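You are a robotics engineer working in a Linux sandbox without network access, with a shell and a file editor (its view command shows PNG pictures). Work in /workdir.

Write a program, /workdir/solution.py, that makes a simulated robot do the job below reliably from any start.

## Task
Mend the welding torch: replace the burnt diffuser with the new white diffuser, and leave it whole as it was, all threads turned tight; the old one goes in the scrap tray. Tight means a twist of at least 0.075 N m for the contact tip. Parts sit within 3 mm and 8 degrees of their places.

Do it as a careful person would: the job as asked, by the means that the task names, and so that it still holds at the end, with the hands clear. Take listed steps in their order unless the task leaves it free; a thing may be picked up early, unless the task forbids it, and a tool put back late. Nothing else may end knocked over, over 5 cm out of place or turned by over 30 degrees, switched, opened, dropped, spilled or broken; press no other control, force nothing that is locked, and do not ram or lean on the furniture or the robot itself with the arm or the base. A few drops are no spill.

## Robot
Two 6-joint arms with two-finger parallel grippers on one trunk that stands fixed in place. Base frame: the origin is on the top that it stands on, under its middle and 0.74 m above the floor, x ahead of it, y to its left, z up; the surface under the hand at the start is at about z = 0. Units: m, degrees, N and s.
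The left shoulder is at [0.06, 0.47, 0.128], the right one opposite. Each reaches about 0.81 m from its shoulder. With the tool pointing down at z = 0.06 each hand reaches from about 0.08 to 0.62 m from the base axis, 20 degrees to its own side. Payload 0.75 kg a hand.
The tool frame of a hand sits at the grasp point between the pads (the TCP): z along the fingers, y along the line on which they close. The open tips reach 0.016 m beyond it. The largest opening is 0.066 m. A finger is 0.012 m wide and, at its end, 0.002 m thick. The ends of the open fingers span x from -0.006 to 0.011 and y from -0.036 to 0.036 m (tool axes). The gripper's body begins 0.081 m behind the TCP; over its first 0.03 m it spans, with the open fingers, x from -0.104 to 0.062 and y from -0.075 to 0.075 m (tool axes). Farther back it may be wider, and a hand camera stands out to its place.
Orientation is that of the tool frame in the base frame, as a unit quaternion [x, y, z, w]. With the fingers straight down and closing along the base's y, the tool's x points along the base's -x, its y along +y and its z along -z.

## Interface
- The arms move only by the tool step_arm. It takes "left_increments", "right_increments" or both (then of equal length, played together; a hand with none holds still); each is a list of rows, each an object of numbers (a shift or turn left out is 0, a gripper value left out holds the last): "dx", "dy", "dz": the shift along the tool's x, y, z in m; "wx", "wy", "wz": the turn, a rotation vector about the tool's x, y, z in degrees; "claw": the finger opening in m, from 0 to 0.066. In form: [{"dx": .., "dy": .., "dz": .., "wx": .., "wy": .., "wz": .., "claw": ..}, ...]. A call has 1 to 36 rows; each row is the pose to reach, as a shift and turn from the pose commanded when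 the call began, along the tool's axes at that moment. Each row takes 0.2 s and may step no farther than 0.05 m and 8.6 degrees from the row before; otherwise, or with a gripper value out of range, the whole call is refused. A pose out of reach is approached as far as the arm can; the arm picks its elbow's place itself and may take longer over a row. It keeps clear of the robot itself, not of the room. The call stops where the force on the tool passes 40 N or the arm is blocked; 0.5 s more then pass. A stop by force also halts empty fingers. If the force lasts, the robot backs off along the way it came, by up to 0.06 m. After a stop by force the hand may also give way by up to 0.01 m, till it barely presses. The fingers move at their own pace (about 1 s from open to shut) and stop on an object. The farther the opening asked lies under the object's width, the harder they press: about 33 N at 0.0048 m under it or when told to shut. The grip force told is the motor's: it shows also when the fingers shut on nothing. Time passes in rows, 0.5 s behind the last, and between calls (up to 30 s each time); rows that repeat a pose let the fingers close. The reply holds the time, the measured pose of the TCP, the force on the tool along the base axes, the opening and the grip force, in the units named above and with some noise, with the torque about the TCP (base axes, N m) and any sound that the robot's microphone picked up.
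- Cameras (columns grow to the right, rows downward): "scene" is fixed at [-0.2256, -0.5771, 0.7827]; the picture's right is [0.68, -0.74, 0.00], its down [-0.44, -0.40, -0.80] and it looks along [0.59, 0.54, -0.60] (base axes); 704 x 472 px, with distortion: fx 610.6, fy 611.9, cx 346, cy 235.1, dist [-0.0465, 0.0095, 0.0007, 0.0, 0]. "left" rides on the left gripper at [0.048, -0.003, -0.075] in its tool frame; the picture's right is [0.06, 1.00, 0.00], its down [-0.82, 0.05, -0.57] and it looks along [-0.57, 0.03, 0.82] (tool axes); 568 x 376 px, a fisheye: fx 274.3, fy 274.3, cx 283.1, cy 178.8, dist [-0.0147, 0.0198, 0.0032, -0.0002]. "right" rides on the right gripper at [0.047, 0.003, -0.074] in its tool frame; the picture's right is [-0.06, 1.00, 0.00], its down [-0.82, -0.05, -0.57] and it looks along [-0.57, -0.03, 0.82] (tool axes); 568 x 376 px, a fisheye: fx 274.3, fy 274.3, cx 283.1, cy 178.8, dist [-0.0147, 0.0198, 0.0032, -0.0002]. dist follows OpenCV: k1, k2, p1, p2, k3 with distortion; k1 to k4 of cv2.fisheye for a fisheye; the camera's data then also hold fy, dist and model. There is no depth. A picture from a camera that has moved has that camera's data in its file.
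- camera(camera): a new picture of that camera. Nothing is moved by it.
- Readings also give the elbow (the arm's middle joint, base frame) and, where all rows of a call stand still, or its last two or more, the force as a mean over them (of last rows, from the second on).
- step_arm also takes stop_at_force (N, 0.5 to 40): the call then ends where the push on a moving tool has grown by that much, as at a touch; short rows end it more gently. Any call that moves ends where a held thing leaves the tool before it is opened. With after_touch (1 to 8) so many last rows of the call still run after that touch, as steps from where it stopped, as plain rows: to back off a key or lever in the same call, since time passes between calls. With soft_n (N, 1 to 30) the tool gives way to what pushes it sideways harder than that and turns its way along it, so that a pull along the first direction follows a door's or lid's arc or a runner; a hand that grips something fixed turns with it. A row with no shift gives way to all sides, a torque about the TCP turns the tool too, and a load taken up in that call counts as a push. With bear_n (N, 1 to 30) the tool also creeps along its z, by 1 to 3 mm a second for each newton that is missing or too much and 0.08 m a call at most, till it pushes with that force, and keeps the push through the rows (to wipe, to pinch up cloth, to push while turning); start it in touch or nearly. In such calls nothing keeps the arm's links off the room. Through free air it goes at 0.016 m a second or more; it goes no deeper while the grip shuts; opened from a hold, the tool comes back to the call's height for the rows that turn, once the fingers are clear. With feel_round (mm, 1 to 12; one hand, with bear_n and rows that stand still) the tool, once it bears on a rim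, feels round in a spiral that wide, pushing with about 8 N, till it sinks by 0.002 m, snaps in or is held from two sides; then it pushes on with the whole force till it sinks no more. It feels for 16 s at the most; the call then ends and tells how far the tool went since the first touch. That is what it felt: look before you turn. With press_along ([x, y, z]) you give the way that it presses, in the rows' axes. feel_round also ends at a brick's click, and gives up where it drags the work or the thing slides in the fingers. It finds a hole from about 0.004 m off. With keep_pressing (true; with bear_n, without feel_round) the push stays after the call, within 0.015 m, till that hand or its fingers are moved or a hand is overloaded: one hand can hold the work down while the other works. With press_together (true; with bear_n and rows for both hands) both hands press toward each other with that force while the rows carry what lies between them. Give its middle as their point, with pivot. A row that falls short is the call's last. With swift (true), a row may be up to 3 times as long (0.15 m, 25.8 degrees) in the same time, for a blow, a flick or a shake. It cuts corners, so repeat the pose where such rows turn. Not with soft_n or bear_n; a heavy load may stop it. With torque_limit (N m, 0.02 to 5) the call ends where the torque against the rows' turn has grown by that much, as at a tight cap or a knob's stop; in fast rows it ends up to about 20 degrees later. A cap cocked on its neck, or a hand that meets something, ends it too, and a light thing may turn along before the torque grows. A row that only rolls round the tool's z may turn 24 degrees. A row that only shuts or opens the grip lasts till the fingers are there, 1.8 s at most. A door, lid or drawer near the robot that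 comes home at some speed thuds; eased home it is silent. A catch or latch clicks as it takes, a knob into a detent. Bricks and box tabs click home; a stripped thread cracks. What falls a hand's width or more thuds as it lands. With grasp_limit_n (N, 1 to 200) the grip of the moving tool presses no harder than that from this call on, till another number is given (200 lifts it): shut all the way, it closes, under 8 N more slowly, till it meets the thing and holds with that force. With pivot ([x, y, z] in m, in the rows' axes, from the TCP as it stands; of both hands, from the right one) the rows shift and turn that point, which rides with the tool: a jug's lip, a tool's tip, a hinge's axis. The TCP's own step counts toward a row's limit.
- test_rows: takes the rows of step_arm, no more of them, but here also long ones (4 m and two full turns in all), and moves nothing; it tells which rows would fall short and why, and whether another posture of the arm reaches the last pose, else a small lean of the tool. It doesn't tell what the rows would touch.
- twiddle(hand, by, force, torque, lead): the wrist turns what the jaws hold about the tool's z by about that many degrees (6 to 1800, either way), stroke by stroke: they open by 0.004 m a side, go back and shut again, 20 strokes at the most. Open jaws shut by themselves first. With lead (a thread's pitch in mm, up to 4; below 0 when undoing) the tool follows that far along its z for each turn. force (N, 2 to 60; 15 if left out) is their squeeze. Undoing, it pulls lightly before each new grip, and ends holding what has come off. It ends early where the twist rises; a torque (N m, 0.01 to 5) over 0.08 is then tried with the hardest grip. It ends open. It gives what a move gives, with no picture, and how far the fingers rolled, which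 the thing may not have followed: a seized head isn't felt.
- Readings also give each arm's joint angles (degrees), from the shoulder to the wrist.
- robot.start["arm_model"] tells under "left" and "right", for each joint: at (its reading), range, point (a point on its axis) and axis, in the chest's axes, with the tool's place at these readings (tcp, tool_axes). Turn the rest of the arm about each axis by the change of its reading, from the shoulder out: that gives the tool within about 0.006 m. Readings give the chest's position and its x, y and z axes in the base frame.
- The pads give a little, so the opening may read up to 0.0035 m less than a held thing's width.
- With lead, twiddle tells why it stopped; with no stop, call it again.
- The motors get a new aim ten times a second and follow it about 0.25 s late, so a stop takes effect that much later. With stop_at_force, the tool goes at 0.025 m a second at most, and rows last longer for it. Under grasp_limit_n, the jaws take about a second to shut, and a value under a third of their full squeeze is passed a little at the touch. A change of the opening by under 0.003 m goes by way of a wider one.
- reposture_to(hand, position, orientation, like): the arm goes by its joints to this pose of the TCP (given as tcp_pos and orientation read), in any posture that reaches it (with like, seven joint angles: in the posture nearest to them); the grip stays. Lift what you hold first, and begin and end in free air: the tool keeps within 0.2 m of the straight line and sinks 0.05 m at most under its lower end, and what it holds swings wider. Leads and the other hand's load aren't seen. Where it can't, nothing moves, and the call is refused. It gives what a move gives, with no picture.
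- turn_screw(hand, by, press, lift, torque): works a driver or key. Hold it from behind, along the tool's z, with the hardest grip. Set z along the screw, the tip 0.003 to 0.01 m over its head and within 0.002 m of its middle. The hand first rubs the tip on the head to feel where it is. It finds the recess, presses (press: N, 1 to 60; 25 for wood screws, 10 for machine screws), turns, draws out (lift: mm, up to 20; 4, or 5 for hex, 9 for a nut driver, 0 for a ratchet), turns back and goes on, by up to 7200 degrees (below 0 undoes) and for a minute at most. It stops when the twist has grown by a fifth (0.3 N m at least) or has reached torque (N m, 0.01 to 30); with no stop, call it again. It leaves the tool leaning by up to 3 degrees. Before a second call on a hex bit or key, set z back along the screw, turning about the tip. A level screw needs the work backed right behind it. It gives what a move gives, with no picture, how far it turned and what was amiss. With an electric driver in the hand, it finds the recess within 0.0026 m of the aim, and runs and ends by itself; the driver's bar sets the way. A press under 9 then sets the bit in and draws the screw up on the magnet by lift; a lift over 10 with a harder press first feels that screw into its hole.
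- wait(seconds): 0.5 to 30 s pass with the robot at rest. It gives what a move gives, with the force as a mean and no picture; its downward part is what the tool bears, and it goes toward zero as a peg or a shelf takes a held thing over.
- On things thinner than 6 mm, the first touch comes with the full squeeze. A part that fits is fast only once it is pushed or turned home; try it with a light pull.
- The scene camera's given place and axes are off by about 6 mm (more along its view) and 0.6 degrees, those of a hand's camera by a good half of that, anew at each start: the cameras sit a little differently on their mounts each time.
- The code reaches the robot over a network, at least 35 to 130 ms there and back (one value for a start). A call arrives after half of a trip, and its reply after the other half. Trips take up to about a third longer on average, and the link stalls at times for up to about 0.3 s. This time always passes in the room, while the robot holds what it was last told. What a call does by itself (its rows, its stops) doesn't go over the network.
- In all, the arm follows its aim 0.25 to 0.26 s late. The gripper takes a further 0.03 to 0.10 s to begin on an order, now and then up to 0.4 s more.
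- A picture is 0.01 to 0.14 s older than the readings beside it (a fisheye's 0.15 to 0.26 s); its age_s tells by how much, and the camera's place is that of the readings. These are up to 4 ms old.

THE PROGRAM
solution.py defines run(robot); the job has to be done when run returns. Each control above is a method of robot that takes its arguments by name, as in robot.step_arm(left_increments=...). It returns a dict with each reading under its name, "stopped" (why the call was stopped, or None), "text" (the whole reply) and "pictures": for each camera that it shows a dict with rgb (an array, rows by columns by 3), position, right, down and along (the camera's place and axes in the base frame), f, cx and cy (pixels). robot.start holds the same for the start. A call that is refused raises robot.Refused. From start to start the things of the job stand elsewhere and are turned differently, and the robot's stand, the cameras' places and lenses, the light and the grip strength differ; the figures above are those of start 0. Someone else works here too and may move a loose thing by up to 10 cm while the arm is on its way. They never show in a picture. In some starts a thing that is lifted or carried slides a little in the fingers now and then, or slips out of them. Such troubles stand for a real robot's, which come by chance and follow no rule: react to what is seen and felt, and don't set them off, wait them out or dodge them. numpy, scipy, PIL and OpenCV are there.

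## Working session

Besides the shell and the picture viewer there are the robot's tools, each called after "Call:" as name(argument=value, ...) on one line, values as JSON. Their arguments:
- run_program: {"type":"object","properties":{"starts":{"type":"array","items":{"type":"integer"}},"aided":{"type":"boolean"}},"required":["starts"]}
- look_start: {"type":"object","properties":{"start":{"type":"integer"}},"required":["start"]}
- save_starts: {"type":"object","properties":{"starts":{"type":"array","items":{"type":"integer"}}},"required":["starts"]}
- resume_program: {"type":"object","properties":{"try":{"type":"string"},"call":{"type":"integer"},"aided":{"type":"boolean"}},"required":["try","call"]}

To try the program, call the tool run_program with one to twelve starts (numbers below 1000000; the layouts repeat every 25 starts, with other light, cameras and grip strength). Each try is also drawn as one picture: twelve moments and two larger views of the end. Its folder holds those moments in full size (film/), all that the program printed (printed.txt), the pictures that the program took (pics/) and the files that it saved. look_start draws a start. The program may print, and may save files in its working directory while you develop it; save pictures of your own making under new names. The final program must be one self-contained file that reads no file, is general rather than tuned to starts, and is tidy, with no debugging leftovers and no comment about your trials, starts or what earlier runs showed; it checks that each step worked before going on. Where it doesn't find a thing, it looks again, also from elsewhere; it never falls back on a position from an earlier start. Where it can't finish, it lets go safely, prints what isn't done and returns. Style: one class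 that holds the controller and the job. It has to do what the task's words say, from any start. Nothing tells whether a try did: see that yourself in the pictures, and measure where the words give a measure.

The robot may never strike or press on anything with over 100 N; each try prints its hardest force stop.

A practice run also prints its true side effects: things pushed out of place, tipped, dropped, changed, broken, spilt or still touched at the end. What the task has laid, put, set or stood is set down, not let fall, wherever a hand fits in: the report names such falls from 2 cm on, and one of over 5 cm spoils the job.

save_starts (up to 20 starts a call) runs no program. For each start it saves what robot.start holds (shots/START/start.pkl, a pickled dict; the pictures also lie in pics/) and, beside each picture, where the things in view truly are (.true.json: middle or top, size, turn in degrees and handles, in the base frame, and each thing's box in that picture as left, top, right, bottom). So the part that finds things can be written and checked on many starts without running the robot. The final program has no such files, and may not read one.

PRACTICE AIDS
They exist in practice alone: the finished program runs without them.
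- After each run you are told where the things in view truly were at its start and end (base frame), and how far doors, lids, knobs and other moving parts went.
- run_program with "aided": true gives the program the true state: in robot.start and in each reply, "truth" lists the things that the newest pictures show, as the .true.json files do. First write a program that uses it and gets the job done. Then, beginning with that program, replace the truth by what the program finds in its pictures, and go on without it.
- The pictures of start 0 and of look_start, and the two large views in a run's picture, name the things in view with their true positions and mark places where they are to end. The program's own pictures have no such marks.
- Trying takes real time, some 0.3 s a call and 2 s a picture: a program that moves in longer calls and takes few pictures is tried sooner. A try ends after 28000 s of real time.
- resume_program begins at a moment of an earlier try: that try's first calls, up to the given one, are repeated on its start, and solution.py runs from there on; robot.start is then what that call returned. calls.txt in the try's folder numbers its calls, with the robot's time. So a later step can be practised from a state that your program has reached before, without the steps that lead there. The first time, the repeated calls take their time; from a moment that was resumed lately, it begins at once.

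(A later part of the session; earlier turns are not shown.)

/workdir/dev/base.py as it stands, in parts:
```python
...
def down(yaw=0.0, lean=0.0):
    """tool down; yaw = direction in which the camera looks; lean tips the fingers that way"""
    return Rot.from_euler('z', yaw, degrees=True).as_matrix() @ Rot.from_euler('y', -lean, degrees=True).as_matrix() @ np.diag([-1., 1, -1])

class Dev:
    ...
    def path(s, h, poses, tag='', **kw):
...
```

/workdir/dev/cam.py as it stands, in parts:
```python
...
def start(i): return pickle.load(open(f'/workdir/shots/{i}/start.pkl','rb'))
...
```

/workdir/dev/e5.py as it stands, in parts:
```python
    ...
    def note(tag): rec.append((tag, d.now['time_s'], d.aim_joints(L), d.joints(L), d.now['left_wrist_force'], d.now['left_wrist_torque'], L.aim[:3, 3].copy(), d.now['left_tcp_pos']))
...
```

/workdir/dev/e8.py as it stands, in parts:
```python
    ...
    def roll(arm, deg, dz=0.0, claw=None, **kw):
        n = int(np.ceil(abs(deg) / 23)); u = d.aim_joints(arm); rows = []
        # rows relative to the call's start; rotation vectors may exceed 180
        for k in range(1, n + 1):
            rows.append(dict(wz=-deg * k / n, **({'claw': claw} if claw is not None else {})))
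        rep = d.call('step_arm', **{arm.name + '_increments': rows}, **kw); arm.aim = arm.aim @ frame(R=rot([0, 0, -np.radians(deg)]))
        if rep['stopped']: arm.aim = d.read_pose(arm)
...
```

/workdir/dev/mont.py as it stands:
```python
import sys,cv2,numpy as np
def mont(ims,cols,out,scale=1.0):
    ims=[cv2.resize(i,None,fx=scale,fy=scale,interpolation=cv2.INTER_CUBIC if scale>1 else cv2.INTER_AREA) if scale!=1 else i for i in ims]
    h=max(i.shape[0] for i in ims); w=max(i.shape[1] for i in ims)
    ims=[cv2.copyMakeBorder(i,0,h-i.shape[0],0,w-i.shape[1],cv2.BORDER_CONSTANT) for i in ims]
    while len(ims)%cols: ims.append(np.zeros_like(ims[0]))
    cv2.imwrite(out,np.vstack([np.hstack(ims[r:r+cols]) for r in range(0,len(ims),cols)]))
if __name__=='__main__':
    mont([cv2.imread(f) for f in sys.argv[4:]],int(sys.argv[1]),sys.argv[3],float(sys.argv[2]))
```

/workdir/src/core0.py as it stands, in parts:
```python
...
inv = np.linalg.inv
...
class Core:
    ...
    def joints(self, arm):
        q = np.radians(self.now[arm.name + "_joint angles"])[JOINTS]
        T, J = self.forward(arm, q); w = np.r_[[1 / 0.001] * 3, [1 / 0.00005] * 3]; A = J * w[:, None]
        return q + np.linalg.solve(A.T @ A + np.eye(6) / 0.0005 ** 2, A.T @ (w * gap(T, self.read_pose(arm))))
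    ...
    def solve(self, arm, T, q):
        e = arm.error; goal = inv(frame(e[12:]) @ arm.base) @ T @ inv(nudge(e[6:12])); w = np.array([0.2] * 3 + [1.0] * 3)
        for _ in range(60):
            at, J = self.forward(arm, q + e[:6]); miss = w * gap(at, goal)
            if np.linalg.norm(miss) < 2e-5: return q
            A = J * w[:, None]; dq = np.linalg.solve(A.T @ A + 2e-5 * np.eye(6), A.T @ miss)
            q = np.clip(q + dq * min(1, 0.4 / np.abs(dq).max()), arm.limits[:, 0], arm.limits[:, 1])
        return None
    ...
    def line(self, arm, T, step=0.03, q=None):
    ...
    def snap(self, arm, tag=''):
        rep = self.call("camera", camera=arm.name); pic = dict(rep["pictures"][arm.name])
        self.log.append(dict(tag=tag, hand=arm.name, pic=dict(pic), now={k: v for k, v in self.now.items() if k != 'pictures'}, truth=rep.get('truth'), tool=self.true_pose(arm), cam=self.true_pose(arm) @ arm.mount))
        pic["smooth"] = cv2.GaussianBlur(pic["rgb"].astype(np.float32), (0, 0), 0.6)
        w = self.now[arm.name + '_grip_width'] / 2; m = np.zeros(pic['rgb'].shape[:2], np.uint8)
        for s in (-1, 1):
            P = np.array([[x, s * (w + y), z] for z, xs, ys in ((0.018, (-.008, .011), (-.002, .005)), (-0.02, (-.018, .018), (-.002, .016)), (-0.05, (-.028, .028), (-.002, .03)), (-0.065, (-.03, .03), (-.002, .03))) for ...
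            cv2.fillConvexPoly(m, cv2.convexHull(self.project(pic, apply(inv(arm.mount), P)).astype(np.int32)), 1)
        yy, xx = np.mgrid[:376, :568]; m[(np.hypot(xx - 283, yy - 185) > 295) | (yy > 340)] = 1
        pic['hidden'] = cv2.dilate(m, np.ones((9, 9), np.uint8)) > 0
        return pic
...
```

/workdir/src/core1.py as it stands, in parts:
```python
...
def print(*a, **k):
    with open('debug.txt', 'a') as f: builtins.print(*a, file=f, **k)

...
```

View /workdir/v/a.png

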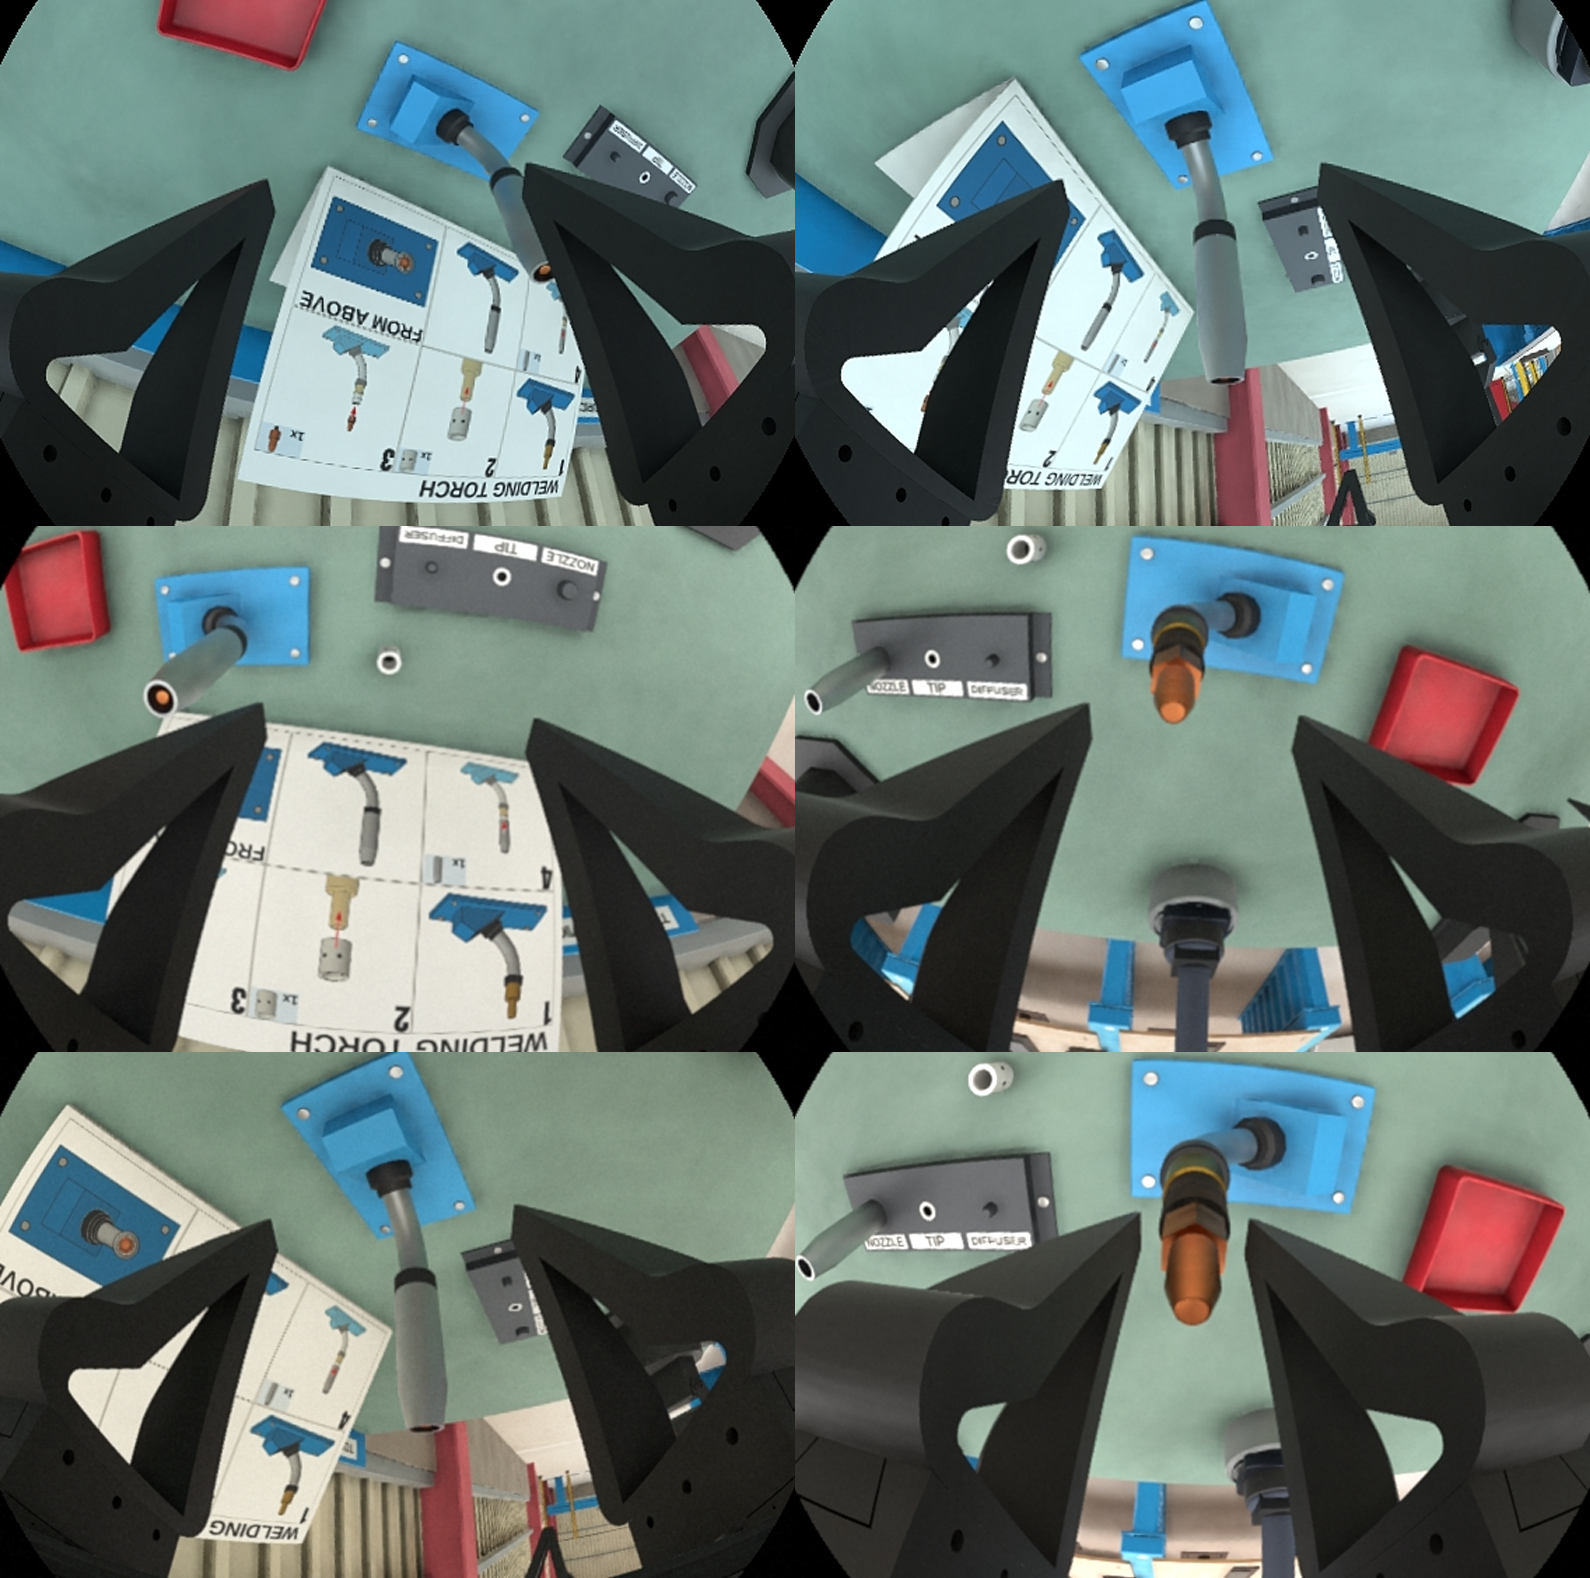

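```bash
cd /workdir; cat > src/a_head.py <<'E'
"""Mend a welding torch with two arms: swap its burnt diffuser for the new white one.

Places are given in the torch's frame: the origin is on the table under the torch's head, z points up
and y toward the parts rack. A part's own frame has its origin in the middle of its lower end and z
along its axis. Every thing is modelled as a few convex pieces, which serve both to find it in the
hand cameras' pictures and to keep the hands clear of it.
"""
from itertools import product
from types import SimpleNamespace

import cv2
import numpy as np
from numpy.linalg import inv, norm
from scipy.spatial import ConvexHull

UP = np.array([0.0, 0.0, 1.0])
STILL = np.eye(4)


def unit(v):
    return v / (norm(v, axis=-1, keepdims=True) + 1e-12)


def rot(vector):
    return cv2.Rodrigues(np.asarray(vector, float))[0]


def rotvec(matrix):
    return cv2.Rodrigues(np.ascontiguousarray(matrix[:3, :3]))[0].ravel()


def frame(origin=(0, 0, 0), axes=np.eye(3)):
    pose = np.eye(4)
    pose[:3, :3], pose[:3, 3] = axes, origin
    return pose


def spin(degrees, axis=2):
    return frame(axes=rot(np.radians(degrees) * np.eye(3)[axis]))


def nudge(change):
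    """The pose that a rotation vector and a shift, six numbers in all, stand for."""
    return frame(change[3:6], rot(change[:3]))


def apply(pose, points):
    return np.asarray(points) @ pose[:3, :3].T + pose[:3, 3]


def gap(start, end):
    """The rotation vector and the shift that lead from one pose to another."""
    return np.r_[rotvec(end[:3, :3] @ start[:3, :3].T), end[:3, 3] - start[:3, 3]]


def tool(place, heading, lean=0.0):
    """A tool pose whose camera faces the heading, with the fingers tipped that way from straight down."""
    return frame(place) @ spin(heading) @ spin(180 - lean, 1)


def piece(points, colour=None, solid=True):
    """A convex piece of a thing. One without a colour only hides what lies behind it."""
    points = np.array(points, float)
    planes = np.unique(ConvexHull(points).equations.round(6), axis=0) if solid else None
    return SimpleNamespace(points=points, colour=colour, planes=planes)


def block(xs, ys, zs, colour=None):
    return piece(list(product(xs, ys, zs)), colour, solid=len(zs) > 1)


def lathe(profile, colour=None, at=(0, 0), sides=24):
    """A turned piece with the given (radius, height) profile; a single pair gives a flat disc."""
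    angles = np.arange(sides) * 2 * np.pi / sides
    points = [(at[0] + r * np.cos(a), at[1] + r * np.sin(a), z) for r, z in profile for a in angles]
    return piece(points, colour, solid=len(profile) > 1)


def rod(start, end, radius):
    corners = unit(np.array([p for p in product((-1, 0, 1), repeat=3) if any(p)], float)) * radius
    return piece(np.vstack([corners + start, corners + end]))


TABLE, BLUE, SLATE, PAPER = (135, 170, 150), (80, 165, 225), (80, 82, 92), (235, 240, 238)
BLACK, HOLE, STEEL, RED = (45, 48, 50), (25, 22, 18), (205, 205, 205), (190, 45, 60)
BRASS, BRIGHT_BRASS, COPPER = (120, 115, 55), (225, 205, 115), (140, 80, 42)


def diffuser(side, end, bore):
    return [lathe([(0.01, 0), (0.01, 0.024)], side)] + [
        lathe([(r, z)], colour) for z in (0, 0.024) for r, colour in ((0.0098, end), (0.0066, bore))]


SHAPES = {
    "base": [block((-0.0448, 0.0448), (-0.11, 0.0396), (0, 0.008), BLUE),
             block((-0.085, -0.015), (0.097, 0.3037), (0, 0.003), SLATE),
             block((-0.085, -0.015), (0.11, 0.2905), (0, 0.014), SLATE),
             *[lathe([(0.0037, 0.0092)], STEEL, at) for at in product((-0.033, 0.033), (-0.0986, 0.028))],
             *[block((-0.083, -0.0694), (y - 0.0273, y + 0.0273), (0.0142,), PAPER) for y in (0.1401, 0.2003, 0.2605)],
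             lathe([(0.0077, 0.0142)], PAPER, (-0.05, 0.2003)),
             lathe([(0.0042, 0.0142)], HOLE, (-0.05, 0.2003)),
             lathe([(0.005, 0.014), (0.005, 0.025)], None, (-0.05, 0.1401), 8),
             lathe([(0.009, 0.014), (0.009, 0.025)], None, (-0.05, 0.2605), 8)],
    "torch": [block((-0.025, 0.025), (-0.088, -0.022), (0.008, 0.034)),
              rod((0, -0.042, 0.028), (0, -0.033, 0.038), 0.015),
              rod((0, -0.033, 0.038), (0, -0.008, 0.066), 0.010),
              rod((0, -0.008, 0.066), (0, 0, 0.082), 0.010),
              lathe([(0.0135, 0.090), (0.0135, 0.103)], BLACK),
              lathe([(0.011, 0.103), (0.011, 0.1235)], BRASS),
              lathe([(0.0104, 0.1245)], BRIGHT_BRASS),
              lathe([(0.006, 0.1245), (0.006, 0.1485)], BRASS),
              lathe([(0.0056, 0.1495)], BRIGHT_BRASS),
              lathe([(0.0045, 0.1495)], HOLE)],
    "nozzle": [lathe([(0.0135, 0), (0.0135, 0.062), (0.0102, 0.084)], (100, 115, 108)),
               lathe([(0.0115, 0)], HOLE), lathe([(0.01, 0.084)], (165, 165, 165)), lathe([(0.0079, 0.084)], HOLE)],
    "tip": [lathe([(0.003, 0), (0.003, 0.0095)], COPPER),
            lathe([(0.0082, 0.0095), (0.0082, 0.025)], COPPER),
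            lathe([(0.006, 0.025), (0.006, 0.036), (0.0036, 0.045)], COPPER),
            lathe([(0.0034, 0.045)], (190, 110, 60))],
    "old diffuser": diffuser((48, 46, 46), (60, 58, 58), HOLE),
    "new diffuser": diffuser((185, 190, 190), (240, 242, 240), (110, 112, 112)),
    "tray": [block((-0.052, 0.052), (-0.062, 0.062), (0, 0.004), RED),
             *[block((x - 0.0015, x + 0.0015), (-0.062, 0.062), (0, 0.03), RED) for x in (-0.0505, 0.0505)],
             *[block((-0.052, 0.052), (y - 0.0015, y + 0.0015), (0, 0.03), RED) for y in (-0.0605, 0.0605)]],
    "leaflet": [piece([(x, y, z) for x, z in ((0, 0), (0.135, 0.265), (0.193, 0)) for y in (-0.21, 0.21)], PAPER)],
}
E
cat > src/c_vision.py <<'E'
    # ---- Seeing ----

    @staticmethod
    def project(picture, points):
        """Where points given in a hand camera's frame show in its fisheye picture."""
        k = picture["dist"]
        off_axis = np.hypot(points[..., 0], points[..., 1]) + 1e-12
        angle = np.arctan2(off_axis, points[..., 2])
        square = np.minimum(angle ** 2, 2.0)
        scale = angle * (1 + square * (k[0] + square * (k[1] + square * (k[2] + square * k[3])))) / off_axis
        return points[..., :2] * scale[..., None] * [picture["f"], picture["fy"]] + [picture["cx"], picture["cy"]]

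    @staticmethod
    def sample(image, pixels):
        flat = pixels.reshape(len(pixels), -1, 2).astype(np.float32)
        values = cv2.remap(image, flat, None, cv2.INTER_LINEAR, borderMode=cv2.BORDER_REPLICATE)
        return values.reshape(pixels.shape[:-1] + image.shape[2:])

    def develop(self, arm, picture):
        """Adds to a picture a smoothed copy and a mask of what the fingers and the lens's rim hide."""
        picture = dict(picture, smooth=cv2.GaussianBlur(picture["rgb"].astype(np.float32), (0, 0), 0.6))
        rows, columns = np.indices(picture["rgb"].shape[:2])
        hidden = np.uint8((np.hypot(columns - picture["cx"], rows - picture["cy"]) > 290) | (rows > 350))
        half = self.now[arm.name + "_grip_width"] / 2
        for side in (-1, 1):
            points = apply(inv(self.mount(arm)), (FINGER_OUTLINE + [0, half, 0]) * [1, side, 1])
            cv2.fillConvexPoly(hidden, cv2.convexHull(np.int32(self.project(picture, points).round())), 1)
        picture["hidden"] = cv2.dilate(hidden, np.ones((5, 5), np.uint8)) > 0
        return picture

    @staticmethod
    def silhouette(points, eye):
        """Evenly spaced points round a convex piece's outline as seen from the eye."""
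        ahead = unit(unit(points - eye).mean(0))
        across = unit(np.cross(ahead, [0.3, 0.8, 0.1]))
        flat = (points - eye) @ np.c_[across, np.cross(ahead, across)]
        flat /= np.maximum((points - eye) @ ahead, 1e-3)[:, None]
        corners = cv2.convexHull(np.float32(flat), returnPoints=False)[:, 0]
        loop = points[np.r_[corners, corners[0]]]
        along = np.r_[0, np.cumsum(norm(np.diff(unit(loop - eye), axis=0), axis=1))]
        steps = np.linspace(0, along[-1], max(20, int(along[-1] / 0.014)), endpoint=False)
        return np.array([np.interp(steps, along, loop[:, i]) for i in range(3)]).T

    def draw(self, picture, things):
        """Paints the things, given as {name: pose in the camera's frame} from back to front.

        Gives an image of piece numbers (0 is the table) and the pieces with their outlines."""
        numbers = np.zeros(picture["hidden"].shape, np.uint8)
        drawn = [SimpleNamespace(name="table", colour=TABLE)]
        for name, pose in things.items():
            eye = inv(pose)[:3, 3]
            for part in sorted(SHAPES[name], key=lambda p: -round(np.abs(p.points[:, 2] - eye[2]).min(), 5)
                               * (not p.points[:, 2].min() < eye[2] < p.points[:, 2].max())):
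                points = self.silhouette(part.points, eye)
                seen = apply(pose, points)
                if unit(seen.mean(0))[2] > 0:
                    pixels = self.project(picture, seen)
                    cv2.fillPoly(numbers, [np.int32((pixels * 16).round())], len(drawn), shift=4)
                    drawn.append(SimpleNamespace(name=name, colour=part.colour, points=points, pixels=pixels))
        return numbers, drawn

    def expected_edges(self, picture, things, names):
        """The outline points of the named things that should show, with the colour step across each."""
        numbers, drawn = self.draw(picture, things)
        colours = np.array([d.colour or [np.nan] * 3 for d in drawn], float)
        size = np.array(numbers.shape[::-1])
        edges = [np.zeros((0, 10))]
        for number, d in enumerate(drawn):
            if d.name not in names or d.colour is None:
                continue
            along = np.roll(d.pixels, -1, 0) - np.roll(d.pixels, 1, 0)
            outward = unit(along[:, ::-1] * [1, -1])
            inner, outer = (tuple(np.clip((d.pixels + outward * s).round(), 0, size - 1).astype(int).T[::-1])
                            for s in (-1.0, 1.6))
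            step = colours[number] - colours[numbers[outer]]
            step -= 0.6 * step.mean(1, keepdims=True)
            shows = (numbers[inner] == number) & (numbers[outer] < number) & (norm(step, axis=1) > 20)
            shows &= ~picture["hidden"][outer] & (d.pixels > 3).all(1) & (d.pixels < size - 4).all(1)
            width = 8 * cv2.contourArea(np.float32(d.pixels)) / norm(along, axis=1).sum()
            edges.append(np.c_[d.points, outward, unit(step), np.full((len(step), 2), [width, number])][shows])
        return np.vstack(edges)

    def fit(self, picture, edges_at, view, spread):
        """Finds the change x, of covariance `spread`, at which the expected edges meet the picture's.

        view(x) takes the edges' points into the camera's frame and edges_at(x) lists the edges.
        Gives x, its covariance, and how many edges were found and expected."""
        def pixels(x, edges):
            return self.project(picture, apply(view(x), edges[:, :3]))

        def slopes(x, edges):
            at = pixels(x, edges)
            return at, np.stack([(pixels(x + 1e-5 * e, edges) - at) / 1e-5 for e in np.eye(len(x))], -1)

        def tone(at, edges):
            return np.einsum("e...c,ec->e...", self.sample(picture["smooth"], at), edges[:, 5:8])

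        x, prior, root = np.zeros(len(spread)), inv(spread), np.linalg.cholesky(spread)
        for scale, apart in ((1.3, 3.0), (0.3, 1.5)):
            edges = edges_at(x)
            if len(edges) < 12:
                return x, spread, 0, len(edges)
            edges = edges[::1 + len(edges) // 250]
            at, slope = slopes(x, edges)
            tries = np.vstack([0 * x, self.random.normal(size=(3000, len(x))) @ root.T * scale])
            moved, out = at[:, None] + (slope @ tries.T).transpose(0, 2, 1), edges[:, None, 3:5] * apart
            score = np.clip(tone(moved - out, edges) - tone(moved + out, edges), 0, 30).mean(0)
            x = x + tries[np.argmax(score - 0.1 * ((x + tries) @ prior * (x + tries)).sum(1))]
        for reach in (7, 5, 3, 2, 2):
            edges = edges_at(x)
            edges = edges[edges[:, 8] > reach]
            if len(edges) < 12:
                return x, spread, 0, len(edges)
            at, slope = slopes(x, edges)
            slope = np.einsum("eix,ei->ex", slope, edges[:, 3:5])
            offsets = np.arange(-reach - 1, reach + 1.1, 0.5)
            profile = tone(at[:, None] + edges[:, None, 3:5] * offsets[:, None], edges)
            fall = profile[:, :-2] - profile[:, 2:]
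            peak = np.argmax(fall[:, 1:-1] * np.exp(-0.5 * (offsets[2:-2] / reach) ** 2), 1)
            before, best, after = (fall[np.arange(len(edges)), peak + i] for i in range(3))
            found = (best > 4) & (best >= before) & (best >= after)
            miss = offsets[2 + peak] + 0.25 * (before - after) / np.minimum(before - 2 * best + after, -1e-6)
            change = 0 * x
            for width in (1.0, 0.6, 0.4, 0.3, 0.3):
                weight = found / (1 + ((slope @ change - miss) / (width * reach)) ** 2) ** 1.5 / (0.5 * reach) ** 2
                information = prior + (slope.T * weight) @ slope
                change = np.linalg.solve(information, (slope.T * weight) @ miss - prior @ x)
            x = x + change
        self.last = (edges, miss - slope @ change, found)
        return x, inv(information), int((found & (np.abs(slope @ change - miss) < 1)).sum()), len(edges)

    def in_view(self, camera, skip=None):
        """The known things' poses in a camera's frame, from back to front."""
        places = {name: pose for name, pose in self.places.items() if name != skip}
        for arm in self.arms:
            if arm.part not in (None, skip):
                places[arm.part] = self.pose(arm) @ arm.grasp
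        depth = {"leaflet": -2, "base": -1}
        return {name: inv(camera) @ places[name] for name in sorted(
            places, key=lambda n: depth.get(n, 0.1 if n == "torch" else places[n][2, 3]))}

    def refine(self, arm, picture, fixed, wander):
        """Corrects the arm's error estimate from the way that the fixture shows in its camera."""
        q = self.joints(arm)
        camera = self.camera(arm, q)
        covariance = arm.covariance + np.diag(wander ** 2)

        def camera_change(error):
            change = inv(camera) @ self.camera(arm, q, arm.error + error)
            return np.r_[rotvec(change), change[:3, 3]]

        def edges_at(x):
            things = self.in_view(camera @ nudge(x))
            things.update({arm.part: inv(self.mount(arm)) @ arm.grasp} if arm.part else {})
            edges = [self.expected_edges(picture, things, [name]) for name in fixed]
            return np.vstack([np.c_[apply(self.places[name], e[:, :3]), e[:, 3:]] for name, e in zip(fixed, edges)])

        slope = np.array([camera_change(1e-4 * e) / 1e-4 for e in np.eye(15)]).T
        spread = slope @ covariance @ slope.T
        x, left, found, expected = self.fit(picture, edges_at, lambda x: inv(camera @ nudge(x)), spread)
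        self.note("refine", arm.name, found, expected, np.degrees(x[:3]).round(2), (x[3:] * 1e3).round(1))
        if found < max(25, 0.5 * expected):
            return False
        gain = covariance @ slope.T @ inv(spread)
        arm.error, arm.covariance = arm.error + gain @ x, covariance - gain @ (spread - left) @ gain.T
        return True

E
cat > /tmp/t1.py <<'E'
import sys; sys.path.insert(0,'/workdir/dev')
import pickle, time
exec(open('/workdir/src/a_head.py').read())
FINGER_OUTLINE=np.array([[x,y,z] for z,xs,ys in ((0.017,(-.003,.009),(-.0005,.003)),(-0.03,(-.02,.018),(0,.022)),(-0.06,(-.028,.028),(0,.03))) for x in xs for y in ys])
exec('class V:\n'+open('/workdir/src/c_vision.py').read())
from mont import mont
def overlay(v,pic,things,names,scale=3,box=None):
    E=v.expected_edges(pic,things,names)
    im=cv2.resize(pic['rgb'][...,::-1],None,fx=scale,fy=scale,interpolation=cv2.INTER_CUBIC)
    numbers,drawn=v.draw(pic,things)
    for d in drawn[1:]:
        if d.colour is None: cv2.polylines(im,[np.int32((d.pixels+.5)*scale-.5)],True,(255,0,255),1)
    for n in names:
        E=v.expected_edges(pic,things,[n])
        if not len(E): continue
        uv=v.project(pic,apply(things[n],E[:,:3]))
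        for p,o in zip(uv,E[:,3:5]): 
            c=(p+.5)*scale-.5; cv2.line(im,tuple(np.int32(c.round())),tuple(np.int32((c+o*3).round())),(0,0,255),1)
    cs,_=cv2.findContours(cv2.resize(np.uint8(pic['hidden']),None,fx=scale,fy=scale,interpolation=cv2.INTER_NEAREST),cv2.RETR_LIST,cv2.CHAIN_APPROX_NONE); cv2.drawContours(im,cs,-1,(0,255,0),1)
    return im if box is None else im[box[1]*scale:box[3]*scale,box[0]*scale:box[2]*scale]
if __name__=='__main__':
    L=pickle.load(open('/workdir/runs/010_start20/log.pkl','rb')); v=V(); ims=[]
    for k,box in ((3,(150,0,420,260)),(2,(230,0,500,260)),(12,(100,0,370,260)),(32,(170,0,440,260))):
        e=L[k]; v.now=e['now']; arm=SimpleNamespace(name=e['hand']); v.mount=lambda a: inv(e['tool'])@e['cam']
        pic=v.develop(arm,e['pic']); P={'base':STILL,'tray':frame((-.05,-.24,0)),'torch':STILL}
        if k<7: P['nozzle']=frame((0,0,.103))
        elif k<20: P['old diffuser']=frame((0,0,.125)); P['tip']=frame((0,0,.14))
        else: P['old diffuser']=frame((0.001,0,.18))
        t=time.time(); ims.append(overlay(v,pic,{n:inv(e['cam'])@p for n,p in P.items()},list(P),3,box)); print(time.time()-t)
    mont(ims,2,'/workdir/v/a.png')
E
cp /tmp/t1.py dev/t1.py; python3 dev/t1.py
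```

```text
0.06443047523498535
0.05907249450683594
0.0643320083618164
0.05197405815124512
```

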